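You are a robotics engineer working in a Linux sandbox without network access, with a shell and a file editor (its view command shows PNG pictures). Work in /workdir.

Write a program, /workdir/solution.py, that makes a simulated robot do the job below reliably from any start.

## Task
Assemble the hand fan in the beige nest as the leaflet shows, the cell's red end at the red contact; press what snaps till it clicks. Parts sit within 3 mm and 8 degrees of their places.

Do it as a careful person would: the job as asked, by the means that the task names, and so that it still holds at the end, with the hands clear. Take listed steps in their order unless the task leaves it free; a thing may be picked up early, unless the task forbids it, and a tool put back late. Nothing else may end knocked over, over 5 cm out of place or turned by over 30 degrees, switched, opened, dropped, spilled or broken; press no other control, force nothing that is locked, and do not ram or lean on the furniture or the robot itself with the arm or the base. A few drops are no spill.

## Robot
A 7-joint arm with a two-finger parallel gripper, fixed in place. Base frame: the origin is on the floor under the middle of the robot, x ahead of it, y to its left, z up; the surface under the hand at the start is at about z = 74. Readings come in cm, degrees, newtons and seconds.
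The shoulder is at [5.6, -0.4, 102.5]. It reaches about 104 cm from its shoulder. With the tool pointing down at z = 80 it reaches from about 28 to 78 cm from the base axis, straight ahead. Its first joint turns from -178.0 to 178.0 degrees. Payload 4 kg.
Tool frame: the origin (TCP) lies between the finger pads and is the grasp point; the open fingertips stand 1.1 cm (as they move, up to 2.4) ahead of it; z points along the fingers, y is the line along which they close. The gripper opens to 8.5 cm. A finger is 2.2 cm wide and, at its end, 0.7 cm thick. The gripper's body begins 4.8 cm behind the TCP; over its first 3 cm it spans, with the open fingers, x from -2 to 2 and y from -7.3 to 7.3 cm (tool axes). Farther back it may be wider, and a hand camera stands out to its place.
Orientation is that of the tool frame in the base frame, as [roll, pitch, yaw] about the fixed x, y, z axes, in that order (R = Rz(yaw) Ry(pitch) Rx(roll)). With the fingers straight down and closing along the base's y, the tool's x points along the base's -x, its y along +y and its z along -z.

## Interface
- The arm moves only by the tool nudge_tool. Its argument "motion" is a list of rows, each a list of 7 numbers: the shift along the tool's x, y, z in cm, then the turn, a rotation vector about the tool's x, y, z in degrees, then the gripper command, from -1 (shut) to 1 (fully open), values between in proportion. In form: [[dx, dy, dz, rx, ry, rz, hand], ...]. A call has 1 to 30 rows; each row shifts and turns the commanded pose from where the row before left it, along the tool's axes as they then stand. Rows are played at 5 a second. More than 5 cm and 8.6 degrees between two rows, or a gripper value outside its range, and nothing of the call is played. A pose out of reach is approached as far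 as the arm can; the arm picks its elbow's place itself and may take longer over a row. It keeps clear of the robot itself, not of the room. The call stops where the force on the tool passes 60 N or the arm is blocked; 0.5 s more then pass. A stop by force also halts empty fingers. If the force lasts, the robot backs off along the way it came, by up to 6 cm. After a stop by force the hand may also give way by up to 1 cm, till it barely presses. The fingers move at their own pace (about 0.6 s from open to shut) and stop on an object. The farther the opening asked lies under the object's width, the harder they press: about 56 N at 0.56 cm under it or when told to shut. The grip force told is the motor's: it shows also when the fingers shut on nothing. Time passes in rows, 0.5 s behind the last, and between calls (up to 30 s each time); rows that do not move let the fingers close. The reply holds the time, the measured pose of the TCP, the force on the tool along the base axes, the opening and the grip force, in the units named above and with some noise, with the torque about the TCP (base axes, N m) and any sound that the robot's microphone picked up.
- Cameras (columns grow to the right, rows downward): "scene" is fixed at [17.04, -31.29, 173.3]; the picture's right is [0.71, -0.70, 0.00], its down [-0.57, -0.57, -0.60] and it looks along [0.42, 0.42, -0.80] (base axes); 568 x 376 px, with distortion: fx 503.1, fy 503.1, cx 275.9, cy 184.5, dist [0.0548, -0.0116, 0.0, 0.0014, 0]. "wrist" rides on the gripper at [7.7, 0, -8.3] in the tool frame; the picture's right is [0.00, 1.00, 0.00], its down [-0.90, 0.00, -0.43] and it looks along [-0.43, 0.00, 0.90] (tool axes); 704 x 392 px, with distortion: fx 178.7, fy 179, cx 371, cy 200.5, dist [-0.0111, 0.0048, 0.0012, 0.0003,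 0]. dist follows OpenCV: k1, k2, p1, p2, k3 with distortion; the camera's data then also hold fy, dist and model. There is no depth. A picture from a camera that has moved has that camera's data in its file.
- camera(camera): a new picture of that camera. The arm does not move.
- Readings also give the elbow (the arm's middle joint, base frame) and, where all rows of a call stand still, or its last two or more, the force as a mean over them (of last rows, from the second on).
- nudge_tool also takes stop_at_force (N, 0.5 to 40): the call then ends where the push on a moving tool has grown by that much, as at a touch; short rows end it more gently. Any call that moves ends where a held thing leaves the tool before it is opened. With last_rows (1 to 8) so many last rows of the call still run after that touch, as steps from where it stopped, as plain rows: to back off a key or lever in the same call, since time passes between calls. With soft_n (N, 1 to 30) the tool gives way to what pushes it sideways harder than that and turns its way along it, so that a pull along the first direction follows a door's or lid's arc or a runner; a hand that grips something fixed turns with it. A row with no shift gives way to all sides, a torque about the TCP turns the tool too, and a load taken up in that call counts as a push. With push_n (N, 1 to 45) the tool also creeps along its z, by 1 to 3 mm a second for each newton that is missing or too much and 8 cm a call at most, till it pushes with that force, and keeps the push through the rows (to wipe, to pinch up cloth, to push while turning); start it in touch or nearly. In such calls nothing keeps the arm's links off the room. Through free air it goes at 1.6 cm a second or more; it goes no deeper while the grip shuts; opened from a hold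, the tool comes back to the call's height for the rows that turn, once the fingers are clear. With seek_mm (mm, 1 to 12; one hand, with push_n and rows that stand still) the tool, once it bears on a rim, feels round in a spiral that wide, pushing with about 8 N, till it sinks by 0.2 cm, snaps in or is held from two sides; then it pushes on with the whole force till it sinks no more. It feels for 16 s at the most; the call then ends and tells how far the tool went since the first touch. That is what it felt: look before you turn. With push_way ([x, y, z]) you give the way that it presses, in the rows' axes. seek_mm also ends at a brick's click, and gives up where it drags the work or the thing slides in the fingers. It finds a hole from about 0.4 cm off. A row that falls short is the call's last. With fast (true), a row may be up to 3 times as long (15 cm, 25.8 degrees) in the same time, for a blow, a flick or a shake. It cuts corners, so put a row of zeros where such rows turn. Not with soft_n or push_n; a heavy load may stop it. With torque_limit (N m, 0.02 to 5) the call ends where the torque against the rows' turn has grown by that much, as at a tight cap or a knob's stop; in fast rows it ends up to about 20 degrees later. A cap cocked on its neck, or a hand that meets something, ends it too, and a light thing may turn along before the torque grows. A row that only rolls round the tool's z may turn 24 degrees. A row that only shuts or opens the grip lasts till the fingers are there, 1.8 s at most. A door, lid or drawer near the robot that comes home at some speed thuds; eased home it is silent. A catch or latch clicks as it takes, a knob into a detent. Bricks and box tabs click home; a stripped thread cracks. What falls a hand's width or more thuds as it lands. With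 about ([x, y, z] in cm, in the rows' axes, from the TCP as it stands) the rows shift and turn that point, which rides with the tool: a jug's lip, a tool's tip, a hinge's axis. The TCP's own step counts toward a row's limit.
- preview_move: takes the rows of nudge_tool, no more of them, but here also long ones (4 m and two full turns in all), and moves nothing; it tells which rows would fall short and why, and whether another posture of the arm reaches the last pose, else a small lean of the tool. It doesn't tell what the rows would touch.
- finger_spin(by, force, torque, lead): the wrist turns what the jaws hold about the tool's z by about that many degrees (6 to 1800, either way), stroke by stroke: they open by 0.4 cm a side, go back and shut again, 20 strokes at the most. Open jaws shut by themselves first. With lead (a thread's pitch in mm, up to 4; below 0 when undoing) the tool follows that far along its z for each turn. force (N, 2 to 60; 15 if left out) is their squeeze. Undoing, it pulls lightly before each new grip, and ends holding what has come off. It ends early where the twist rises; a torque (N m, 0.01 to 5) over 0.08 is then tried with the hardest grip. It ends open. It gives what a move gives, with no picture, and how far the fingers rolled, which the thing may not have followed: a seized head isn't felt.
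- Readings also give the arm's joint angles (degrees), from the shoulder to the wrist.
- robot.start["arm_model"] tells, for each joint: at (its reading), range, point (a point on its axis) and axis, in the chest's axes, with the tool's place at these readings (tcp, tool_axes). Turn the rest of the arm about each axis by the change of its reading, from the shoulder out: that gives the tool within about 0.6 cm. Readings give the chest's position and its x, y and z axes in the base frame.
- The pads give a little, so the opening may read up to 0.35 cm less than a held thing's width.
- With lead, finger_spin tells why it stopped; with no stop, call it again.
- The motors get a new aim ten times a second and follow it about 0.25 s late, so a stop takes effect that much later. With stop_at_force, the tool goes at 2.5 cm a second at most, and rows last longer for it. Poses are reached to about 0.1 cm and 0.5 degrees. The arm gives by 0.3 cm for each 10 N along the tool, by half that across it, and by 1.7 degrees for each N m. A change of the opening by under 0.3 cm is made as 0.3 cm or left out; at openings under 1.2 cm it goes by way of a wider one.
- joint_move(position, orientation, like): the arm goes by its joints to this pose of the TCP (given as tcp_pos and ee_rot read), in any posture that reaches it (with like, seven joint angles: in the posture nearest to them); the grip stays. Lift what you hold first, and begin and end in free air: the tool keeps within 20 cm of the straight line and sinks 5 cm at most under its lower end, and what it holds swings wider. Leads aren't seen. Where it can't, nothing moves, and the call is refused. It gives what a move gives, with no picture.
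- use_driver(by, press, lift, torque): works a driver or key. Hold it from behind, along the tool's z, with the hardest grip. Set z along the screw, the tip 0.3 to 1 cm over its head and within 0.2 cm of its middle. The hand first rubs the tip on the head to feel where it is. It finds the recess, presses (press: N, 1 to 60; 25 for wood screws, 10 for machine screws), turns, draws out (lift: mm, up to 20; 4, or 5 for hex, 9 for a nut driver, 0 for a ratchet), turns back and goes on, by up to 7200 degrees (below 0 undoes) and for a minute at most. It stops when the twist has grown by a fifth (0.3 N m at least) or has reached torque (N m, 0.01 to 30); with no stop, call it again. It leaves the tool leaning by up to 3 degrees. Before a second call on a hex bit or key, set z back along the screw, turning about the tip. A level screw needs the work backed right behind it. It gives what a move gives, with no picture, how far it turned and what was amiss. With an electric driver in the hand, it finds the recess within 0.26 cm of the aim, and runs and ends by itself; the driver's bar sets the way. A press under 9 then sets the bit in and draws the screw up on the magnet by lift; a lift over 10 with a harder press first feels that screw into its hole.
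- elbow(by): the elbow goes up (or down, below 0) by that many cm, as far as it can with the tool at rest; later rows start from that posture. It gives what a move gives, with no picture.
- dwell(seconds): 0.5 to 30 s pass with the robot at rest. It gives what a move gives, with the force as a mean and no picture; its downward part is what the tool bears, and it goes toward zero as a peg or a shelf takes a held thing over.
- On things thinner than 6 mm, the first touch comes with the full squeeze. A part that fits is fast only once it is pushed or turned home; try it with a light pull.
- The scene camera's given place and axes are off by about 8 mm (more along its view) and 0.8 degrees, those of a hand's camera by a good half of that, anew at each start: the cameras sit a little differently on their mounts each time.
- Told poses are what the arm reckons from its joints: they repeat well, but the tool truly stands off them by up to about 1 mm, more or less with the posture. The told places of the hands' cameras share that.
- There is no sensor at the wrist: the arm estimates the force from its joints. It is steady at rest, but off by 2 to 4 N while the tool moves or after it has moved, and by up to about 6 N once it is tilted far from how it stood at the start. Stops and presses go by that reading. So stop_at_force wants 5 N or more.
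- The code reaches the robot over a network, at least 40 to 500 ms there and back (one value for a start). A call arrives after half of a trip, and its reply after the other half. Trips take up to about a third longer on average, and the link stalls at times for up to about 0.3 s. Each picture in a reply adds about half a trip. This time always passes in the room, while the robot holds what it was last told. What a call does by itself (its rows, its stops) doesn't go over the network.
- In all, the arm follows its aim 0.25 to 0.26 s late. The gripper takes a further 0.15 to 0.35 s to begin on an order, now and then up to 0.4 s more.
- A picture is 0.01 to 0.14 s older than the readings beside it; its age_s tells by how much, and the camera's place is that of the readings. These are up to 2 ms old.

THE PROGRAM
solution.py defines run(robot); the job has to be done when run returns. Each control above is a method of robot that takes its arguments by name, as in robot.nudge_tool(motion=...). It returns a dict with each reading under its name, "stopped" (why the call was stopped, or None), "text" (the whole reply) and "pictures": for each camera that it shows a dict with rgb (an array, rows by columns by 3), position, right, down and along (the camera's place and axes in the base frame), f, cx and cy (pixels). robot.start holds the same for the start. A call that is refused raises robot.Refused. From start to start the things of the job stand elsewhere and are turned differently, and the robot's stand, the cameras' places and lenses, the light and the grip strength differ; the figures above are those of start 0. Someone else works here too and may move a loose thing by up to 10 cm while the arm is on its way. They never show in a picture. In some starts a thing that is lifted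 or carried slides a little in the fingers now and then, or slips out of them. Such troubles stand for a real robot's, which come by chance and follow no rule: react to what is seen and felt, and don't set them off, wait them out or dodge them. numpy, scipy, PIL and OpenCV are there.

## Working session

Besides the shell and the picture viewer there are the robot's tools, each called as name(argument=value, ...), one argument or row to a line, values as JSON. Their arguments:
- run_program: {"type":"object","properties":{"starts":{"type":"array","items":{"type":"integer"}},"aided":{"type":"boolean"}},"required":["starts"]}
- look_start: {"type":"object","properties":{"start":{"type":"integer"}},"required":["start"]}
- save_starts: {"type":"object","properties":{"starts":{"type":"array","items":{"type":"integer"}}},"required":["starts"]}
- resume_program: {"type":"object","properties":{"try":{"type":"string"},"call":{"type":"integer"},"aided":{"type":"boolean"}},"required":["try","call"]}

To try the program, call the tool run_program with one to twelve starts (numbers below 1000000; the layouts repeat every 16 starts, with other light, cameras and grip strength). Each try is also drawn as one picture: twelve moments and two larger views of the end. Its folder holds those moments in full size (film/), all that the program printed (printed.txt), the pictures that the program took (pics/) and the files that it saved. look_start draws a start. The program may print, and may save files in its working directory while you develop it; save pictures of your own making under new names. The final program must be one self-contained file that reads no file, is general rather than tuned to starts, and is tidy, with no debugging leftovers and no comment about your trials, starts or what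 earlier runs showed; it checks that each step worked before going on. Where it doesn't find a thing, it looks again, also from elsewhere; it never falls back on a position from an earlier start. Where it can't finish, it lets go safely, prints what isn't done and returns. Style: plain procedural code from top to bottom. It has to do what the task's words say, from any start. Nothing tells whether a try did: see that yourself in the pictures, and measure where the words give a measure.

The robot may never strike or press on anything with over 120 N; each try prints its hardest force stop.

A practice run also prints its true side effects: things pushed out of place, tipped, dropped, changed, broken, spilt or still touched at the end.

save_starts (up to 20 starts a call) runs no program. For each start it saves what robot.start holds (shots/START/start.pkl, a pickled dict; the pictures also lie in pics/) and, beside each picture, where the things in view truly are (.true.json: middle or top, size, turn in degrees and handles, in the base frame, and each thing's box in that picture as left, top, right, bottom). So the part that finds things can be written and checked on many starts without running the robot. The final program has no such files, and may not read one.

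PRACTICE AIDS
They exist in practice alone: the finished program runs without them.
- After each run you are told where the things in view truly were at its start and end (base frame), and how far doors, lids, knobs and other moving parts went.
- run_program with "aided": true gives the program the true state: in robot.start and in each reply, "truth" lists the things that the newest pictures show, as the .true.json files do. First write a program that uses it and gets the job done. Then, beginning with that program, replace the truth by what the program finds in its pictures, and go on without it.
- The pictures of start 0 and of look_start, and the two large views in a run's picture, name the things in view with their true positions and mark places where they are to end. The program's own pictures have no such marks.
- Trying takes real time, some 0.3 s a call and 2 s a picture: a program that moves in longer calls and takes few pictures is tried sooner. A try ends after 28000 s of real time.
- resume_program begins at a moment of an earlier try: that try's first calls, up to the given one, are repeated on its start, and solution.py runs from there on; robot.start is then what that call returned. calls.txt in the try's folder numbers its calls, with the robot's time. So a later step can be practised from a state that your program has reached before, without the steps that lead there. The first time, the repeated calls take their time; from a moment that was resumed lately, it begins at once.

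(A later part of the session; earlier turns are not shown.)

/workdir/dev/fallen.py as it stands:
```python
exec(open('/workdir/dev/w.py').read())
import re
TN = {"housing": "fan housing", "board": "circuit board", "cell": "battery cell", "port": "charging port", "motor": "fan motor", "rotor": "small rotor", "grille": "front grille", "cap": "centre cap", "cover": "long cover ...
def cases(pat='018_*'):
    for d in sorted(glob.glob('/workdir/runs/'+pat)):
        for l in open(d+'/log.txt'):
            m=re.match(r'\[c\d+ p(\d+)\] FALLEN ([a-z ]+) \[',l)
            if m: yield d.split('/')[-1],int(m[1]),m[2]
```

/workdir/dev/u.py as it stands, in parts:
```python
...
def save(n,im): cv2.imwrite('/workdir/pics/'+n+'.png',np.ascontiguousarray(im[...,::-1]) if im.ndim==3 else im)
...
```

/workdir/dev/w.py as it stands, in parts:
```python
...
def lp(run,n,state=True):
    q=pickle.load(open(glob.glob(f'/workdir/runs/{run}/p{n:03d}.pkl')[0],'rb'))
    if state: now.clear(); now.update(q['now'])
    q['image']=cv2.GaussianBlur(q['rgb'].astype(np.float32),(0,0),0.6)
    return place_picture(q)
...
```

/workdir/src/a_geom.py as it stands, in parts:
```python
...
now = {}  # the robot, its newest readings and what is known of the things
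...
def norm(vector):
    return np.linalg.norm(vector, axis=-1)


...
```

View /workdir/pics/t.png

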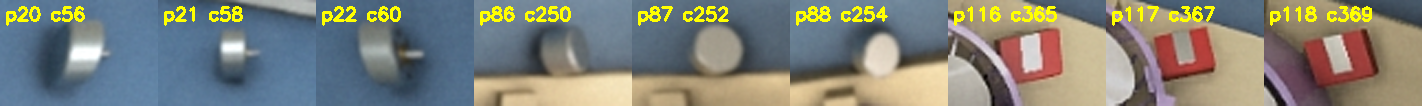

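```bash
cd /workdir && awk '/^#93[57] /{p=1} /^#93[68] /{p=0} p' runs/019_start26/replies.txt | grep -v -e chest -e grip | cut -c1-260; grep -A12 "^#1181 " runs/019_start26/replies.txt | grep "joint angles\|elbow\|heard"; grep -h -B2 -A8 "tcp_pos: \[53\.[78].*, 53\.[45]" runs/019_start22/replies.txt | grep "joint angles" | head -4; sed -n '/^#1024 /,/^#1025 /p' runs/019_start25/replies.txt | grep -v -e chest -e grip| cut -c1-200; cat > dev/t.py <<'EOF'
exec(open('/workdir/dev/fallen.py').read())
p=lp('019_start25',320); print({k:v['middle'].round(1) for k,v in now['things'].items()}, {k:(v['centre'],v['tilt']) for k,v in p['truth'].items() if norm(np.array(v['centre'][:2])-(44.6,-2.2))<8})
save('t',np.hstack([lp('019_start25',321)['rgb'],lp('019_start26',380)['rgb']]))
EOF
python3 dev/t.py
```

```text
#935 nudge_tool {'motion': 16}
time_s: 2490.2
tcp_pos: [51.19, 14.91, 93.12]
ee_rot: [179.9, -20.2, 17.7]
contact_force: [-1.2, -1.8, -1.8]
mean force: [-1.24, -1.21, -1.73]
ft_torque: [0.32, -0.37, -0.02]
joint angles: [28.1, 17.9, 12.5, 112.8, -8.1, 29.8, 7.1]
elbow: [17.8, 5.71, 142.51]
joints allow a turn about the tool's z of: [240.0, -240.0]
#937 nudge_tool {'motion': 12}
time_s: 2495.0
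tcp_pos: [53.4, 50.79, 93.23]
ee_rot: [-179.2, -33.5, 46.2]
contact_force: [0.8, -4.8, -0.6]
ft_torque: [0.63, 0.09, 0.16]
joint angles: [48.7, 37.7, 3.6, 84.5, -6.9, 24.5, 5.3]
elbow: [23.39, 19.01, 135.7]
joints allow a turn about the tool's z of: [220.0, -220.0]
stops so far: 1, the hardest at 85 N
stopped in row 11: the force on the tool passed its limit at 85 N (the readings are from after the stop); the commanded pose is now the measured one
#939 nudge_tool {'motion': 9}
time_s: 2503.7
tcp_pos: [30.52, 43.39, 92.91]
ee_rot: [179.8, -19.8, 59.8]
contact_force: [0.8, -0.7, -1.7]
mean force: [-0.45, -1.79, -1.57]
ft_torque: [0.26, 0.05, -0.06]
joint angles: [62.5, 20.7, 2.3, 108.3, -0.6, 31.3, -0.2]
elbow: [13.41, 12.98, 141.82]
joints allow a turn about the tool's z of: [230.0, -230.0]
stops so far: 1, the hardest at 85 N
#941 nudge_tool {'motion': 10}
time_s: 2515.2
tcp_pos: [50.69, 21.36, 86.27]
ee_rot: [-180.0, -10.0, 14.4]
contact_force: [0.0, -2.8, -1.9]
mean force: [0.47, -2.28, -2.01]
ft_torque: [0.39, 0.0, -0.08]
joint angles: [37.8, 31.3, 16.1, 103.5, -10.8, 36.8, -2.1]
elbow: [23.69, 12.98, 138.31]
joints allow a turn about the tool's z of: [220.0, -240.0]
stops so far: 1, the hardest at 85 N
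#943 nudge_tool {'motion': 8}
time_s: 2517.8
tcp_pos: [55.55, 3.35, 86.22]
ee_rot: [-180.0, -10.0, 14.5]
contact_force: [0.9, -1.2, -1.6]
mean force: [0.8, -1.83, -1.3]
ft_torque: [0.21, 0.02, -0.1]
joint angles: [9.8, 31.1, 10.7, 103.1, -13.1, 37.0, 23.2]
elbow: [27.61, 3.22, 138.4]
joints allow a turn about the tool's z of: [240.0, -220.0]
stops so far: 1, the hardest at 85 N
#945 nudge_tool {'motion': 7}
time_s: 2524.2
tcp_pos: [50.92, 18.44, 82.81]
ee_rot: [180.0, -10.0, 13.9]
contact_force: [0.6, -1.8, -1.0]
mean force: [0.7, -1.34, -1.59]
ft_torque: [0.19, 0.02, 0.01]
joint angles: [33.3, 33.8, 14.7, 107.4, -13.4, 30.3, 3.2]
elbow: [26.0, 12.51, 137.3]
joints allow a turn about the tool's z of: [220.0, -240.0]
stops so far: 1, the hardest at 85 N
#947 nudge_tool {'motion': 7}
time_s: 2526.6
tcp_pos: [54.36, 4.53, 82.77]
ee_rot: [180.0, -10.0, 13.9]
contact_force: [0.3, -0.6, 0.3]
mean force: [0.46, -1.05, 0.28]
ft_torque: [0.16, 0.11, -0.12]
joint angles: [10.4, 33.6, 9.1, 107.2, -13.7, 30.3, 21.9]
elbow: [29.11, 3.71, 137.51]
joints allow a turn about the tool's z of: [240.0, -220.0]
stops so far: 1, the hardest at 85 N
#949 nudge_tool {'motion': 7}
time_s: 2532.4
tcp_pos: [51.01, 21.36, 81.2]
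ee_rot: [-179.9, -9.9, 16.7]
contact_force: [1.1, -0.5, -1.1]
mean force: [1.03, 0.17, -1.46]
ft_torque: [0.13, -0.01, -0.05]
joint angles: [35.9, 36.8, 14.4, 105.6, -14.8, 29.4, 3.9]
elbow: [26.8, 14.41, 136.09]
joints allow a turn about the tool's z of: [220.0, -240.0]
stops so far: 1, the hardest at 85 N
#951 nudge_tool {'motion': 7}
time_s: 2534.8
tcp_pos: [55.15, 7.59, 81.21]
ee_rot: [-179.9, -9.9, 16.7]
contact_force: [-0.6, -2.3, -1.6]
mean force: [-0.3, -2.56, -1.51]
ft_torque: [0.44, -0.16, -0.02]
joint angles: [13.5, 36.4, 8.7, 105.6, -14.2, 29.3, 21.6]
elbow: [30.5, 5.32, 136.29]
joints allow a turn about the tool's z of: [240.0, -220.0]
stops so far: 1, the hardest at 85 N
#953 nudge_tool {'motion': 7}
time_s: 2540.8
tcp_pos: [47.96, 19.62, 82.2]
ee_rot: [-179.8, -10.1, 16.1]
contact_force: [0.8, -3.2, -2.5]
mean force: [0.3, -2.87, -2.34]
ft_torque: [0.56, -0.09, 0.05]
joint angles: [35.6, 32.4, 13.6, 112.1, -13.2, 26.7, 2.8]
elbow: [24.77, 12.68, 137.89]
joints allow a turn about the tool's z of: [230.0, -240.0]
stops so far: 1, the hardest at 85 N
#955 nudge_tool {'motion': 7}
time_s: 2543.3
tcp_pos: [52.0, 5.96, 82.26]
ee_rot: [180.0, -10.1, 16.1]
contact_force: [-0.1, -1.7, -1.3]
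mean force: [-0.07, -2.56, -1.36]
ft_torque: [0.23, -0.1, -0.05]
joint angles: [11.5, 32.2, 7.6, 111.7, -13.0, 27.0, 21.8]
elbow: [28.11, 3.9, 138.01]
joints allow a turn about the tool's z of: [250.0, -230.0]
stops so far: 1, the hardest at 85 N
#957 nudge_tool {'motion': 10}
time_s: 2553.3
tcp_pos: [59.41, 12.29, 81.13]
ee_rot: [178.6, 31.2, -4.2]
contact_force: [-0.1, -0.2, -1.0]
mean force: [0.06, 0.4, -0.82]
ft_torque: [0.04, -0.02, -0.18]
joint angles: [12.3, 72.0, 11.0, 32.7, -14.9, 106.9, -10.0]
elbow: [45.31, 8.0, 115.4]
joints allow a turn about the tool's z of: [170.0, -200.0]
stops so far: 1, the hardest at 85 N
#958 nudge_tool {'motion': 5, 'stop_at_force': 8}
time_s: 2555.4
tcp_pos: [57.89, 12.28, 78.52]
ee_rot: [178.9, 31.7, -4.0]
contact_force: [-0.4, 0.0, -1.0]
ft_torque: [0.21, -0.22, -0.08]
joint angles: [12.8, 71.0, 10.7, 40.3, -14.7, 100.8, -8.8]
elbow: [45.01, 8.29, 116.1]
joints allow a turn about the tool's z of: [180.0, -200.0]
stops so far: 1, the hardest at 85 N
#959 nudge_tool {'motion': 3}
time_s: 2557.1
tcp_pos: [57.89, 12.28, 78.52]
ee_rot: [178.9, 31.7, -4.0]
contact_force: [-0.4, -0.1, -1.0]
mean force: [-0.39, -0.13, -0.98]
ft_torque: [0.21, -0.21, -0.1]
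joint angles: [12.8, 71.0, 10.7, 40.3, -14.7, 100.8, -8.8]
elbow: [45.01, 8.29, 116.1]
joints allow a turn about the tool's z of: [180.0, -200.0]
stops so far: 1, the hardest at 85 N
#961 nudge_tool {'motion': 3}
time_s: 2559.2
tcp_pos: [57.89, 12.28, 78.52]
ee_rot: [178.9, 31.7, -4.0]
contact_force: [-0.4, -0.1, -1.0]
mean force: [-0.37, -0.11, -0.99]
ft_torque: [0.22, -0.21, -0.09]
joint angles: [12.8, 71.0, 10.7, 40.3, -14.7, 100.8, -8.8]
elbow: [45.01, 8.29, 116.1]
joints allow a turn about the tool's z of: [180.0, -200.0]
stops so far: 1, the hardest at 85 N
#962 nudge_tool {'motion': 2}
time_s: 2560.2
tcp_pos: [57.94, 12.24, 81.6]
ee_rot: [179.1, 31.4, -3.9]
contact_force: [-0.7, -0.5, -2.1]
ft_torque: [0.1, -0.06, -0.2]
joint angles: [12.7, 68.6, 10.6, 39.8, -14.5, 103.3, -9.1]
elbow: [44.41, 8.11, 117.7]
joints allow a turn about the tool's z of: [180.0, -200.0]
stops so far: 1, the hardest at 85 N
#963 nudge_tool {'motion': 9}
time_s: 2563.6
tcp_pos: [51.07, 20.66, 86.29]
ee_rot: [-179.8, -10.0, 13.3]
contact_force: [0.7, -1.8, -0.2]
mean force: [0.24, -1.41, -0.5]
ft_torque: [0.33, -0.03, -0.1]
joint angles: [34.9, 31.1, 13.4, 103.3, -8.6, 36.6, -4.2]
elbow: [24.19, 12.1, 138.41]
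joints allow a turn about the tool's z of: [220.0, -240.0]
stops so far: 1, the hardest at 85 N
#965 nudge_tool {'motion': 8}
time_s: 2566.2
tcp_pos: [55.51, 2.29, 86.35]
ee_rot: [179.6, -9.9, 13.6]
contact_force: [0.2, -0.6, -2.1]
mean force: [-0.05, -1.31, -1.97]
ft_torque: [0.22, -0.07, -0.17]
joint angles: [7.4, 30.9, 8.6, 103.1, -10.5, 36.9, 21.1]
elbow: [27.58, 2.22, 138.51]
joints allow a turn about the tool's z of: [240.0, -220.0]
stops so far: 1, the hardest at 85 N
#967 nudge_tool {'motion': 7}
time_s: 2572.6
tcp_pos: [48.28, 17.59, 81.24]
ee_rot: [-179.9, -10.2, 13.5]
contact_force: [0.1, -1.1, -1.9]
mean force: [-0.42, -0.13, -2.1]
ft_torque: [0.22, -0.12, 0.0]
joint angles: [31.2, 33.0, 10.7, 113.5, -10.5, 24.3, 0.0]
elbow: [26.01, 11.51, 137.7]
joints allow a turn about the tool's z of: [230.0, -250.0]
stops so far: 1, the hardest at 85 N
#969 nudge_tool {'motion': 7}
time_s: 2575.0
tcp_pos: [51.74, 3.67, 81.25]
ee_rot: [179.8, -9.9, 13.5]
contact_force: [-1.2, -0.6, -2.5]
mean force: [-1.2, -1.11, -2.57]
ft_torque: [0.13, -0.3, -0.04]
joint angles: [7.4, 33.0, 5.6, 112.9, -11.1, 24.9, 20.2]
elbow: [28.91, 2.41, 137.69]
joints allow a turn about the tool's z of: [250.0, -230.0]
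stops so far: 1, the hardest at 85 N
#971 nudge_tool {'motion': 7}
time_s: 2580.9
tcp_pos: [50.81, 19.16, 81.81]
ee_rot: [180.0, -9.9, 14.6]
contact_force: [0.3, -1.3, -1.0]
mean force: [0.2, -0.79, -0.98]
ft_torque: [0.32, 0.03, -0.04]
joint angles: [31.7, 34.9, 11.1, 107.3, -10.1, 28.8, 0.0]
elbow: [26.92, 12.22, 136.9]
joints allow a turn about the tool's z of: [220.0, -240.0]
stops so far: 1, the hardest at 85 N
#973 nudge_tool {'motion': 7}
time_s: 2583.3
tcp_pos: [54.29, 5.33, 81.78]
ee_rot: [180.0, -9.9, 14.6]
contact_force: [-0.6, -0.6, -1.6]
mean force: [0.05, -0.84, -1.35]
ft_torque: [0.28, -0.07, -0.04]
joint angles: [9.4, 34.7, 6.2, 107.5, -11.1, 28.6, 19.3]
elbow: [29.81, 3.4, 137.02]
joints allow a turn about the tool's z of: [240.0, -220.0]
stops so far: 1, the hardest at 85 N
#975 nudge_tool {'motion': 7}
time_s: 2589.1
tcp_pos: [48.1, 19.11, 82.92]
ee_rot: [-179.8, -9.9, 15.0]
contact_force: [1.9, -1.3, -1.2]
mean force: [1.54, -0.78, -1.36]
ft_torque: [0.22, 0.16, 0.06]
joint angles: [33.3, 31.5, 11.3, 111.6, -9.6, 27.9, -1.0]
elbow: [24.68, 11.72, 138.31]
joints allow a turn about the tool's z of: [230.0, -240.0]
stops so far: 1, the hardest at 85 N
#977 nudge_tool {'motion': 7}
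time_s: 2591.6
tcp_pos: [51.92, 5.33, 82.93]
ee_rot: [180.0, -10.3, 15.6]
contact_force: [-1.5, -0.3, -3.3]
mean force: [-0.82, -0.53, -3.08]
ft_torque: [0.21, -0.4, -0.09]
joint angles: [9.0, 31.2, 5.2, 111.8, -10.0, 27.3, 19.2]
elbow: [27.7, 2.91, 138.41]
joints allow a turn about the tool's z of: [250.0, -230.0]
stops so far: 1, the hardest at 85 N
#979 nudge_tool {'motion': 20}
time_s: 2603.8
tcp_pos: [54.6, 14.81, 80.81]
ee_rot: [-179.8, 34.6, 132.8]
contact_force: [-0.6, -2.5, -0.2]
mean force: [-0.54, -2.36, -0.3]
ft_torque: [0.35, -0.17, 0.24]
joint angles: [45.5, 44.2, 12.9, 103.9, 44.7, 37.6, 59.1]
elbow: [27.0, 20.61, 132.6]
joints allow a turn about the tool's z of: [330.0, -130.0]
stops so far: 1, the hardest at 85 N
#980 nudge_tool {'motion': 5, 'stop_at_force': 8}
time_s: 2605.9
tcp_pos: [55.81, 13.53, 78.32]
ee_rot: [-179.7, 34.6, 133.3]
contact_force: [0.5, -0.3, -0.7]
ft_torque: [-0.1, 0.01, 0.03]
joint angles: [44.1, 47.4, 14.3, 103.9, 46.8, 33.5, 57.8]
elbow: [28.7, 21.3, 130.8]
joints allow a turn about the tool's z of: [330.0, -130.0]
stops so far: 1, the hardest at 85 N
#981 nudge_tool {'motion': 3}
time_s: 2607.6
tcp_pos: [55.8, 13.54, 78.33]
ee_rot: [-179.7, 34.6, 133.3]
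contact_force: [0.5, -0.2, -0.6]
mean force: [0.48, -0.31, -0.69]
ft_torque: [-0.12, 0.02, 0.03]
joint angles: [44.2, 47.4, 14.3, 103.9, 46.8, 33.5, 57.8]
elbow: [28.7, 21.3, 130.8]
joints allow a turn about the tool's z of: [330.0, -130.0]
stops so far: 1, the hardest at 85 N
#983 nudge_tool {'motion': 3}
time_s: 2609.6
tcp_pos: [55.8, 13.54, 78.33]
ee_rot: [-179.7, 34.6, 133.3]
contact_force: [0.4, -0.3, -0.7]
mean force: [0.46, -0.29, -0.68]
ft_torque: [-0.1, 0.01, 0.03]
joint angles: [44.2, 47.4, 14.3, 103.9, 46.8, 33.5, 57.8]
elbow: [28.7, 21.3, 130.8]
joints allow a turn about the tool's z of: [330.0, -130.0]
stops so far: 1, the hardest at 85 N
#984 nudge_tool {'motion': 2}
time_s: 2610.7
tcp_pos: [55.74, 13.52, 81.36]
ee_rot: [-180.0, 34.6, 133.3]
contact_force: [0.8, 0.6, 0.3]
ft_torque: [-0.09, 0.03, -0.15]
joint angles: [43.3, 43.5, 12.8, 104.0, 45.8, 36.7, 60.7]
elbow: [27.5, 19.5, 132.9]
joints allow a turn about the tool's z of: [330.0, -130.0]
stops so far: 1, the hardest at 85 N
#985 nudge_tool {'motion': 20}
time_s: 2616.0
tcp_pos: [51.09, 20.81, 86.27]
ee_rot: [179.8, -9.9, 13.7]
contact_force: [0.7, -1.5, -1.2]
mean force: [0.64, -1.68, -1.78]
ft_torque: [0.38, 0.09, 0.07]
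joint angles: [36.8, 31.4, 15.6, 103.0, -10.1, 37.1, -2.8]
elbow: [23.99, 12.8, 138.32]
joints allow a turn about the tool's z of: [220.0, -240.0]
stops so far: 1, the hardest at 85 N
#987 nudge_tool {'motion': 8}
time_s: 2618.7
tcp_pos: [55.34, 2.61, 86.26]
ee_rot: [-179.9, -10.2, 13.7]
contact_force: [-0.6, -1.5, -1.8]
mean force: [-0.52, -2.01, -1.95]
ft_torque: [0.34, -0.02, 0.01]
joint angles: [9.8, 30.8, 12.0, 103.9, -14.6, 36.8, 24.7]
elbow: [27.4, 3.2, 138.51]
joints allow a turn about the tool's z of: [240.0, -220.0]
stops so far: 1, the hardest at 85 N
#989 nudge_tool {'motion': 8}
time_s: 2625.1
tcp_pos: [50.94, 21.27, 81.24]
ee_rot: [179.8, -9.8, 16.9]
contact_force: [0.3, -1.7, -1.7]
mean force: [-0.11, -1.25, -1.37]
ft_torque: [0.37, -0.09, -0.01]
joint angles: [35.5, 36.7, 13.6, 105.5, -13.2, 29.6, 2.6]
elbow: [26.9, 14.21, 136.09]
joints allow a turn about the tool's z of: [220.0, -240.0]
stops so far: 1, the hardest at 85 N
#991 nudge_tool {'motion': 7}
time_s: 2627.5
tcp_pos: [55.23, 7.62, 81.19]
ee_rot: [-179.8, -10.1, 16.9]
contact_force: [-0.9, -0.5, -2.1]
mean force: [-0.91, -0.72, -1.96]
ft_torque: [0.34, -0.18, -0.03]
joint angles: [13.5, 36.5, 8.7, 105.5, -14.6, 29.1, 22.1]
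elbow: [30.5, 5.3, 136.32]
joints allow a turn about the tool's z of: [240.0, -220.0]
stops so far: 1, the hardest at 85 N
#993 nudge_tool {'motion': 6}
time_s: 2633.4
tcp_pos: [48.5, 19.07, 82.56]
ee_rot: [-180.0, -10.1, 15.3]
contact_force: [0.3, -1.6, -2.1]
mean force: [-0.06, -0.76, -1.53]
ft_torque: [0.4, -0.05, -0.09]
joint angles: [35.3, 32.3, 14.4, 111.4, -13.2, 27.8, 2.7]
elbow: [24.81, 12.59, 138.0]
joints allow a turn about the tool's z of: [230.0, -240.0]
stops so far: 1, the hardest at 85 N
#995 nudge_tool {'motion': 7}
time_s: 2635.8
tcp_pos: [52.14, 5.26, 82.6]
ee_rot: [-180.0, -10.0, 15.3]
contact_force: [0.2, -0.3, -0.9]
mean force: [0.56, -0.8, -1.15]
ft_torque: [0.12, 0.03, 0.06]
joint angles: [11.0, 31.9, 8.1, 111.4, -13.4, 27.7, 22.3]
elbow: [27.99, 3.71, 138.2]
joints allow a turn about the tool's z of: [250.0, -230.0]
stops so far: 1, the hardest at 85 N
#997 nudge_tool {'motion': 6}
time_s: 2641.5
tcp_pos: [51.11, 17.94, 82.9]
ee_rot: [-179.9, -9.9, 13.0]
contact_force: [0.4, 1.0, -0.8]
mean force: [0.57, 1.13, -0.46]
ft_torque: [-0.24, 0.01, -0.03]
joint angles: [33.0, 33.8, 15.1, 107.3, -14.0, 30.7, 3.5]
elbow: [26.1, 12.3, 137.39]
joints allow a turn about the tool's z of: [220.0, -240.0]
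stops so far: 1, the hardest at 85 N
#999 nudge_tool {'motion': 7}
time_s: 2644.0
tcp_pos: [54.27, 3.91, 82.96]
ee_rot: [179.9, -10.0, 13.0]
contact_force: [-1.1, -1.2, -2.0]
mean force: [-0.92, -1.13, -1.86]
ft_torque: [0.3, -0.22, 0.11]
joint angles: [10.4, 33.3, 9.9, 107.4, -14.1, 30.5, 22.0]
elbow: [28.91, 3.6, 137.59]
joints allow a turn about the tool's z of: [240.0, -220.0]
stops so far: 1, the hardest at 85 N
#1001 nudge_tool {'motion': 10}
time_s: 2650.5
tcp_pos: [35.47, 23.46, 93.04]
ee_rot: [180.0, -20.0, 38.0]
contact_force: [-1.4, -0.5, -1.6]
mean force: [-1.05, -0.45, -1.38]
ft_torque: [0.32, -0.26, 0.04]
joint angles: [41.2, 6.4, 3.1, 128.4, -0.7, 25.2, 0.4]
elbow: [9.91, 2.69, 144.32]
joints allow a turn about the tool's z of: [210.0, -250.0]
stops so far: 1, the hardest at 85 N
#1003 nudge_tool {'motion': 8}
time_s: 2655.4
tcp_pos: [52.83, 36.91, 92.94]
ee_rot: [-179.9, -24.8, 38.0]
contact_force: [-2.5, 0.2, -1.7]
mean force: [-1.71, 0.83, -1.65]
ft_torque: [0.13, -0.39, -0.13]
joint angles: [40.9, 29.7, 4.2, 95.3, -4.6, 30.4, 3.8]
elbow: [22.1, 13.19, 139.0]
joints allow a turn about the tool's z of: [220.0, -220.0]
stops so far: 1, the hardest at 85 N
#1005 nudge_tool {'motion': 7}
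< truncated lines 426-34700 >
...otion': 7}
time_s: 12313.6
tcp_pos: [36.99, -14.02, 82.87]
ee_rot: [-179.9, -9.8, -11.8]
contact_force: [-1.1, 0.5, -3.0]
mean force: [-1.43, 0.41, -2.73]
ft_torque: [-0.06, -0.36, -0.15]
joint angles: [-24.9, 21.2, 2.6, 133.1, -12.9, 16.7, 27.5]
elbow: [19.57, -6.88, 141.71]
joints allow a turn about the tool's z of: [260.0, -230.0]
stops so far: 2, the hardest at 85 N
#5602 nudge_tool {'motion': 21}
time_s: 12324.7
tcp_pos: [42.74, -8.0, 81.39]
ee_rot: [179.8, -3.1, 122.0]
contact_force: [-1.7, -0.6, -0.5]
mean force: [-1.61, -0.28, -0.59]
ft_torque: [-0.09, -0.33, -0.2]
joint angles: [-36.1, 35.0, -30.7, 115.3, 24.0, 38.2, 112.3]
elbow: [24.91, -14.59, 137.11]
joints allow a turn about the tool's z of: [360.0, -100.0]
stops so far: 2, the hardest at 85 N
#5603 elbow {'by': 20}
time_s: 12325.9
tcp_pos: [42.73, -7.99, 81.4]
ee_rot: [179.8, -3.1, 121.9]
contact_force: [-2.3, 0.0, -1.4]
ft_torque: [-0.11, -0.45, -0.23]
joint angles: [-31.8, 33.5, -24.4, 115.4, 18.2, 36.9, 117.9]
elbow: [25.3, -12.62, 137.69]
out of reach, approached as far as the arm can: row 1
stops so far: 2, the hardest at 85 N
#5604 nudge_tool {'motion': 4, 'stop_at_force': 8}
time_s: 12328.0
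tcp_pos: [42.63, -7.93, 78.48]
ee_rot: [179.8, -3.1, 122.0]
contact_force: [-2.1, 0.2, 0.3]
ft_torque: [0.01, -0.5, -0.06]
joint angles: [-30.0, 37.0, -22.1, 116.9, 20.6, 31.9, 115.9]
elbow: [27.51, -13.1, 136.2]
joints allow a turn about the tool's z of: [360.0, -100.0]
stops so far: 2, the hardest at 85 N
#5605 nudge_tool {'motion': 3}
time_s: 12330.2
tcp_pos: [42.63, -7.92, 78.5]
ee_rot: [179.8, -3.1, 121.9]
contact_force: [-3.3, 1.4, -0.7]
mean force: [-2.84, 1.13, -0.62]
ft_torque: [-0.15, -0.67, -0.12]
joint angles: [-30.1, 37.0, -22.1, 116.9, 20.6, 31.9, 115.9]
elbow: [27.51, -13.1, 136.2]
joints allow a turn about the tool's z of: [360.0, -100.0]
stops so far: 2, the hardest at 85 N
#5607 nudge_tool {'motion': 21}
time_s: 12335.4
tcp_pos: [42.63, -7.89, 80.23]
ee_rot: [-179.8, 0.3, -12.2]
contact_force: [-2.5, 2.3, -2.7]
ft_torque: [-0.44, -0.46, -0.02]
joint angles: [-0.9, 31.8, 15.9, 119.1, -16.5, 31.5, 16.6]
elbow: [28.31, -0.89, 138.21]
joints allow a turn about the tool's z of: [240.0, -240.0]
stops so far: 2, the hardest at 85 N
#5609 nudge_tool {'motion': 13, 'stop_at_force': 5}
time_s: 12337.7
tcp_pos: [42.64, -7.91, 78.61]
ee_rot: [-179.7, 0.2, -12.2]
contact_force: [-1.9, 1.1, -1.0]
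ft_torque: [-0.12, -0.51, -0.02]
joint angles: [-2.0, 33.9, 14.6, 119.7, -17.6, 28.7, 17.6]
elbow: [29.51, -1.4, 137.3]
joints allow a turn about the tool's z of: [240.0, -240.0]
stops so far: 2, the hardest at 85 N
stopped in row 6: the force on the tool changed by as much as was asked; the commanded pose now lies on the row's line, as far along as the tool got
#5610 nudge_tool {'motion': 3}
time_s: 12339.4
tcp_pos: [42.64, -7.91, 78.61]
ee_rot: [-179.7, 0.2, -12.1]
contact_force: [-2.1, 1.1, -2.3]
mean force: [-2.05, 1.09, -2.02]
ft_torque: [-0.15, -0.51, -0.01]
joint angles: [-2.0, 33.9, 14.6, 119.7, -17.5, 28.7, 17.6]
elbow: [29.51, -1.4, 137.3]
joints allow a turn about the tool's z of: [240.0, -240.0]
stops so far: 2, the hardest at 85 N
#5611 nudge_tool {'motion': 2}
time_s: 12340.5
tcp_pos: [42.66, -7.91, 81.63]
ee_rot: [-179.7, 0.2, -12.1]
contact_force: [-1.8, 0.9, -2.7]
ft_torque: [-0.21, -0.45, -0.23]
joint angles: [-0.3, 29.9, 16.7, 118.5, -15.4, 33.8, 15.7]
elbow: [27.1, -0.69, 138.91]
joints allow a turn about the tool's z of: [240.0, -240.0]
stops so far: 2, the hardest at 85 N
#5612 nudge_tool {'motion': 6}
time_s: 12342.4
tcp_pos: [41.06, 2.07, 86.27]
ee_rot: [179.9, -9.9, -11.9]
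contact_force: [-2.6, 0.9, -2.6]
mean force: [-2.57, 0.97, -2.2]
ft_torque: [-0.02, -0.65, -0.02]
joint angles: [23.7, 17.4, 21.9, 129.3, -8.7, 25.2, -7.6]
elbow: [17.99, 4.58, 142.61]
joints allow a turn about the tool's z of: [230.0, -260.0]
stops so far: 2, the hardest at 85 N
#5614 nudge_tool {'motion': 8}
time_s: 12345.1
tcp_pos: [37.21, -16.45, 86.35]
ee_rot: [179.9, -9.9, -12.0]
contact_force: [-3.3, 0.5, -1.9]
mean force: [-3.35, 0.12, -1.86]
ft_torque: [-0.21, -0.63, -0.07]
joint angles: [-18.3, 17.1, 15.2, 128.8, -17.7, 26.4, 35.8]
elbow: [17.7, -4.39, 142.69]
joints allow a turn about the tool's z of: [260.0, -230.0]
stops so far: 2, the hardest at 85 N
#5616 nudge_tool {'motion': 7}
time_s: 12352.4
tcp_pos: [40.06, 0.1, 82.77]
ee_rot: [179.7, -10.3, -11.9]
contact_force: [-2.9, 1.3, -0.4]
mean force: [-2.32, 1.5, -0.29]
ft_torque: [-0.2, -0.59, -0.11]
joint angles: [17.1, 21.7, 18.6, 133.9, -16.0, 16.0, 2.7]
elbow: [21.18, 4.1, 141.5]
joints allow a turn about the tool's z of: [240.0, -260.0]
stops so far: 2, the hardest at 85 N
#5618 nudge_tool {'motion': 7}
time_s: 12354.9
tcp_pos: [36.97, -14.05, 82.74]
ee_rot: [-179.7, -9.9, -12.0]
contact_force: [-1.8, 0.5, -2.0]
mean force: [-2.08, 0.28, -1.84]
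ft_torque: [0.03, -0.38, 0.01]
joint angles: [-21.1, 21.4, 7.8, 133.4, -20.6, 16.9, 35.4]
elbow: [20.2, -6.09, 141.61]
joints allow a turn about the tool's z of: [260.0, -230.0]
stops so far: 2, the hardest at 85 N
#5620 nudge_tool {'motion': 22}
time_s: 12366.1
tcp_pos: [42.88, -8.14, 81.42]
ee_rot: [-179.8, -4.5, 122.8]
contact_force: [-1.6, 0.6, -1.9]
mean force: [-1.54, 0.87, -1.8]
ft_torque: [-0.14, -0.31, -0.07]
joint angles: [-34.3, 35.0, -27.3, 113.7, 19.3, 39.4, 118.2]
elbow: [25.4, -14.0, 137.1]
joints allow a turn about the tool's z of: [360.0, -100.0]
stops so far: 2, the hardest at 85 N
#5621 nudge_tool {'motion': 4, 'stop_at_force': 8}
time_s: 12368.2
tcp_pos: [42.66, -7.93, 78.44]
ee_rot: [-179.3, -4.9, 123.2]
contact_force: [-1.4, 1.3, -1.6]
ft_torque: [-0.35, -0.23, -0.14]
joint angles: [-32.3, 38.6, -25.1, 114.8, 21.7, 35.4, 116.4]
elbow: [27.69, -14.39, 135.49]
joints allow a turn about the tool's z of: [360.0, -100.0]
stops so far: 2, the hardest at 85 N
#5622 nudge_tool {'motion': 3}
time_s: 12370.6
tcp_pos: [42.66, -7.95, 78.46]
ee_rot: [-179.3, -4.9, 123.2]
contact_force: [-1.4, 1.3, -1.6]
mean force: [-1.4, 1.31, -1.61]
ft_torque: [-0.33, -0.23, -0.15]
joint angles: [-32.3, 38.6, -25.1, 114.8, 21.7, 35.4, 116.5]
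elbow: [27.69, -14.39, 135.49]
joints allow a turn about the tool's z of: [360.0, -100.0]
stops so far: 2, the hardest at 85 N
#5624 nudge_tool {'motion': 22}
time_s: 12376.0
tcp_pos: [42.7, -7.93, 80.06]
ee_rot: [-179.8, -0.5, -12.1]
contact_force: [-3.5, -0.2, -1.8]
ft_torque: [0.1, -0.62, -0.12]
joint angles: [-2.6, 31.6, 13.6, 119.8, -14.8, 29.7, 15.1]
elbow: [28.1, -1.58, 138.31]
joints allow a turn about the tool's z of: [240.0, -240.0]
stops so far: 2, the hardest at 85 N
#5626 nudge_tool {'motion': 13, 'stop_at_force': 5}
time_s: 12378.3
tcp_pos: [42.71, -7.95, 78.62]
ee_rot: [-179.8, -0.5, -12.0]
contact_force: [-2.8, 0.6, 0.1]
ft_torque: [0.02, -0.49, -0.13]
joint angles: [-3.6, 33.5, 12.4, 120.3, -15.7, 27.2, 15.9]
elbow: [29.28, -1.99, 137.5]
joints allow a turn about the tool's z of: [240.0, -240.0]
stops so far: 2, the hardest at 85 N
stopped in row 6: the force on the tool changed by as much as was asked; the commanded pose now lies on the row's line, as far along as the tool got
#5627 nudge_tool {'motion': 3}
time_s: 12380.0
tcp_pos: [42.62, -7.91, 78.6]
ee_rot: [-179.8, -0.5, -12.0]
contact_force: [-2.9, 0.8, -2.4]
mean force: [-2.9, 0.73, -1.91]
ft_torque: [-0.07, -0.52, -0.14]
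joint angles: [-3.5, 33.5, 12.4, 120.5, -15.7, 27.1, 15.9]
elbow: [29.22, -1.99, 137.5]
joints allow a turn about the tool's z of: [240.0, -240.0]
stops so far: 2, the hardest at 85 N
#5628 nudge_tool {'motion': 2}
time_s: 12381.2
tcp_pos: [42.66, -7.92, 81.58]
ee_rot: [-179.7, -0.6, -12.0]
contact_force: [-0.2, 0.9, -2.4]
ft_torque: [-0.22, -0.23, -0.12]
joint angles: [-2.0, 29.5, 14.4, 119.2, -13.8, 32.2, 14.2]
elbow: [26.8, -1.31, 139.02]
joints allow a turn about the tool's z of: [240.0, -240.0]
stops so far: 2, the hardest at 85 N
#5629 nudge_tool {'motion': 6}
time_s: 12383.1
tcp_pos: [41.15, 2.0, 86.3]
ee_rot: [179.8, -9.8, -12.2]
contact_force: [-2.5, 2.5, -2.3]
mean force: [-2.69, 2.87, -2.38]
ft_torque: [-0.35, -0.62, -0.01]
joint angles: [21.9, 17.3, 19.8, 128.9, -7.0, 25.4, -9.5]
elbow: [18.0, 4.18, 142.61]
joints allow a turn about the tool's z of: [230.0, -260.0]
stops so far: 2, the hardest at 85 N
#5631 nudge_tool {'motion': 8}
time_s: 12385.8
tcp_pos: [37.23, -16.36, 86.22]
ee_rot: [-179.8, -9.9, -12.0]
contact_force: [-2.6, 1.7, -0.2]
mean force: [-2.67, 1.36, -0.56]
ft_torque: [-0.19, -0.45, -0.14]
joint angles: [-20.3, 17.2, 12.8, 128.8, -16.8, 26.1, 34.9]
elbow: [17.6, -4.89, 142.61]
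joints allow a turn about the tool's z of: [260.0, -230.0]
stops so far: 2, the hardest at 85 N
#5633 nudge_tool {'motion': 7}
time_s: 12393.3
tcp_pos: [39.97, 0.07, 82.87]
ee_rot: [180.0, -9.9, -11.6]
contact_force: [-3.2, -1.2, -2.6]
mean force: [-3.02, -0.16, -2.54]
ft_torque: [0.16, -0.65, -0.09]
joint angles: [15.2, 21.4, 16.7, 133.7, -14.3, 16.4, 1.6]
elbow: [21.1, 3.5, 141.58]
joints allow a turn about the tool's z of: [240.0, -260.0]
stops so far: 2, the hardest at 85 N
#5635 nudge_tool {'motion': 7}
time_s: 12395.8
tcp_pos: [36.99, -14.08, 82.86]
ee_rot: [180.0, -9.9, -12.1]
contact_force: [-2.1, -0.4, -0.7]
mean force: [-2.07, -0.86, -0.87]
ft_torque: [0.05, -0.39, 0.0]
joint angles: [-23.0, 21.2, 5.0, 133.3, -15.5, 16.6, 29.9]
elbow: [19.79, -6.4, 141.71]
joints allow a turn about the tool's z of: [260.0, -240.0]
stops so far: 2, the hardest at 85 N
#5637 nudge_tool {'motion': 8}
time_s: 12402.9
tcp_pos: [52.24, -0.76, 83.93]
ee_rot: [179.9, -10.1, -10.0]
contact_force: [-1.6, 0.2, -1.0]
mean force: [-1.68, 0.52, -0.93]
ft_torque: [-0.05, -0.32, -0.05]
joint angles: [12.1, 30.6, 16.8, 111.4, -14.0, 29.7, 3.3]
elbow: [27.21, 4.01, 138.59]
joints allow a turn about the tool's z of: [230.0, -240.0]
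stops so far: 2, the hardest at 85 N
#5639 nudge_tool {'motion': 7}
time_s: 12405.4
tcp_pos: [49.67, -14.94, 83.83]
ee_rot: [179.9, -10.2, -9.5]
contact_force: [-1.5, 2.4, -0.2]
mean force: [-1.73, 1.96, -0.61]
ft_torque: [-0.26, -0.36, -0.26]
joint angles: [-12.4, 30.2, 10.9, 111.5, -15.2, 29.5, 24.5]
elbow: [26.71, -5.1, 138.79]
joints allow a turn about the tool's z of: [250.0, -220.0]
stops so far: 2, the hardest at 85 N
#5641 nudge_tool {'motion': 9}
time_s: 12412.7
tcp_pos: [44.08, 7.68, 83.42]
ee_rot: [180.0, -9.9, 0.6]
contact_force: [-2.3, -0.9, -1.2]
mean force: [-2.01, 0.24, -1.01]
ft_torque: [0.13, -0.56, -0.07]
joint angles: [23.8, 24.5, 14.2, 124.9, -10.7, 21.8, -1.2]
elbow: [22.32, 6.59, 140.72]
joints allow a turn about the tool's z of: [230.0, -260.0]
stops so far: 2, the hardest at 85 N
#5643 nudge_tool {'motion': 7}
time_s: 12415.1
tcp_pos: [44.12, -6.78, 83.25]
ee_rot: [180.0, -9.9, 0.6]
contact_force: [-2.6, 0.3, -2.8]
mean force: [-2.86, -0.1, -2.83]
ft_torque: [0.01, -0.45, -0.16]
joint angles: [-7.8, 24.4, 5.5, 125.0, -12.3, 21.5, 24.3]
elbow: [23.21, -2.89, 140.79]
joints allow a turn about the tool's z of: [260.0, -230.0]
stops so far: 2, the hardest at 85 N
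#5645 nudge_tool {'motion': 8}
time_s: 12423.1
tcp_pos: [42.94, -7.99, 81.41]
ee_rot: [-179.5, 4.4, -26.2]
contact_force: [-3.2, -0.3, -1.2]
ft_torque: [0.03, -0.43, -0.03]
joint angles: [-0.6, 32.5, 18.2, 114.1, -16.9, 40.3, 3.7]
elbow: [28.8, -0.8, 137.89]
joints allow a turn about the tool's z of: [230.0, -250.0]
stops so far: 2, the hardest at 85 N
#5646 nudge_tool {'motion': 4, 'stop_at_force': 8}
time_s: 12425.3
tcp_pos: [42.75, -7.96, 78.5]
ee_rot: [-179.5, 4.4, -25.6]
contact_force: [-1.9, 1.7, -0.6]
ft_torque: [-0.25, -0.3, -0.13]
joint angles: [-2.1, 36.0, 16.2, 115.5, -18.6, 35.4, 5.7]
elbow: [30.81, -1.51, 136.39]
joints allow a turn about the tool's z of: [230.0, -250.0]
stops so far: 2, the hardest at 85 N
#5647 nudge_tool {'motion': 3}
time_s: 12427.0
tcp_pos: [42.76, -7.96, 78.53]
ee_rot: [-179.5, 4.4, -25.6]
contact_force: [-1.9, 1.7, -0.6]
mean force: [-1.93, 1.66, -0.61]
ft_torque: [-0.24, -0.3, -0.13]
joint angles: [-2.1, 35.9, 16.2, 115.5, -18.6, 35.4, 5.7]
elbow: [30.81, -1.51, 136.39]
joints allow a turn about the tool's z of: [230.0, -250.0]
stops so far: 2, the hardest at 85 N
#5649 nudge_tool {'motion': 5}
time_s: 12429.0
tcp_pos: [42.69, -7.94, 80.12]
ee_rot: [180.0, 0.0, -12.0]
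contact_force: [-3.3, 0.5, 0.1]
ft_torque: [-0.14, -0.57, -0.17]
joint angles: [-2.6, 31.7, 13.5, 119.3, -14.0, 30.5, 14.2]
elbow: [28.19, -1.5, 138.21]
joints allow a turn about the tool's z of: [240.0, -240.0]
stops so far: 2, the hardest at 85 N
#5651 nudge_tool {'motion': 13, 'stop_at_force': 5}
time_s: 12431.4
tcp_pos: [42.63, -7.86, 78.55]
ee_rot: [180.0, 0.0, -12.0]
contact_force: [-2.0, 1.2, 1.0]
ft_torque: [-0.18, -0.35, -0.14]
joint angles: [-3.3, 33.7, 12.4, 119.9, -14.9, 27.8, 14.9]
elbow: [29.41, -1.91, 137.39]
joints allow a turn about the tool's z of: [240.0, -240.0]
stops so far: 2, the hardest at 85 N
stopped in row 7: the force on the tool changed by as much as was asked; the commanded pose now lies on the row's line, as far along as the tool got
#5652 nudge_tool {'motion': 3}
time_s: 12433.5
tcp_pos: [42.65, -7.86, 78.55]
ee_rot: [180.0, 0.0, -12.0]
contact_force: [-1.7, 1.2, -0.1]
mean force: [-1.67, 1.21, 0.16]
ft_torque: [-0.21, -0.35, -0.16]
joint angles: [-3.3, 33.7, 12.4, 119.9, -14.9, 27.8, 14.9]
elbow: [29.41, -1.91, 137.39]
joints allow a turn about the tool's z of: [240.0, -240.0]
stops so far: 2, the hardest at 85 N
#5653 nudge_tool {'motion': 2}
time_s: 12434.6
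tcp_pos: [42.7, -7.9, 81.53]
ee_rot: [-179.9, 0.0, -12.0]
contact_force: [-3.3, 2.3, -3.2]
ft_torque: [-0.45, -0.67, -0.11]
joint angles: [-1.9, 29.8, 14.2, 118.6, -13.1, 33.0, 13.3]
elbow: [27.0, -1.31, 138.9]
joints allow a turn about the tool's z of: [240.0, -240.0]
stops so far: 2, the hardest at 85 N
#5654 nudge_tool {'motion': 4}
time_s: 12436.1
tcp_pos: [42.68, -7.92, 91.52]
ee_rot: [-179.9, 0.0, -12.1]
contact_force: [-1.6, 0.5, -0.9]
ft_torque: [-0.13, -0.38, -0.11]
joint angles: [1.4, 18.5, 17.8, 111.6, -7.2, 51.0, 8.0]
elbow: [19.5, -0.19, 142.3]
joints allow a turn about the tool's z of: [250.0, -250.0]
stops so far: 2, the hardest at 85 N
joint angles: [41.0, 38.7, -9.5, 83.7, 13.4, 25.2, -10.7]
elbow: [26.09, 16.79, 135.4]
joint angles: [38.1, 41.6, -17.6, 80.7, 26.7, 25.6, -20.5]
joint angles: [39.6, 41.4, -15.3, 80.8, 24.6, 25.2, -19.3]
joint angles: [38.6, 41.5, -17.1, 80.6, 26.6, 25.9, -20.6]
#1024 nudge_tool {'motion': 4, 'stop_at_force': 8}
time_s: 2150.8
tcp_pos: [44.67, -2.15, 76.98]
ee_rot: [-179.9, 0.0, -86.6]
contact_force: [-1.3, 0.1, -1.6]
ft_torque: [0.01, -0.18, -0.01]
joint angles: [3.7, 36.7, 9.8, 118.0, -13.3, 26.3, -70.3]
elbow: [31.2, 1.1, 136.2]
joints allow a turn about the tool's z of: [160.0, -320.0]
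stopped in row 4: the force on the tool changed by as much as was asked; the commanded pose now lies on the row's line, as far along as the tool got
#1025 nudge_tool {'motion': 2}
{'knob': array([ 61.4, -23. ,  74.7]), 'grille': array([85.3, 45.8, 75.1]), 'cap': array([43.7, 41. , 74.6])} {'power key': ([44.8, -2.2, 74.6], 90)}
```

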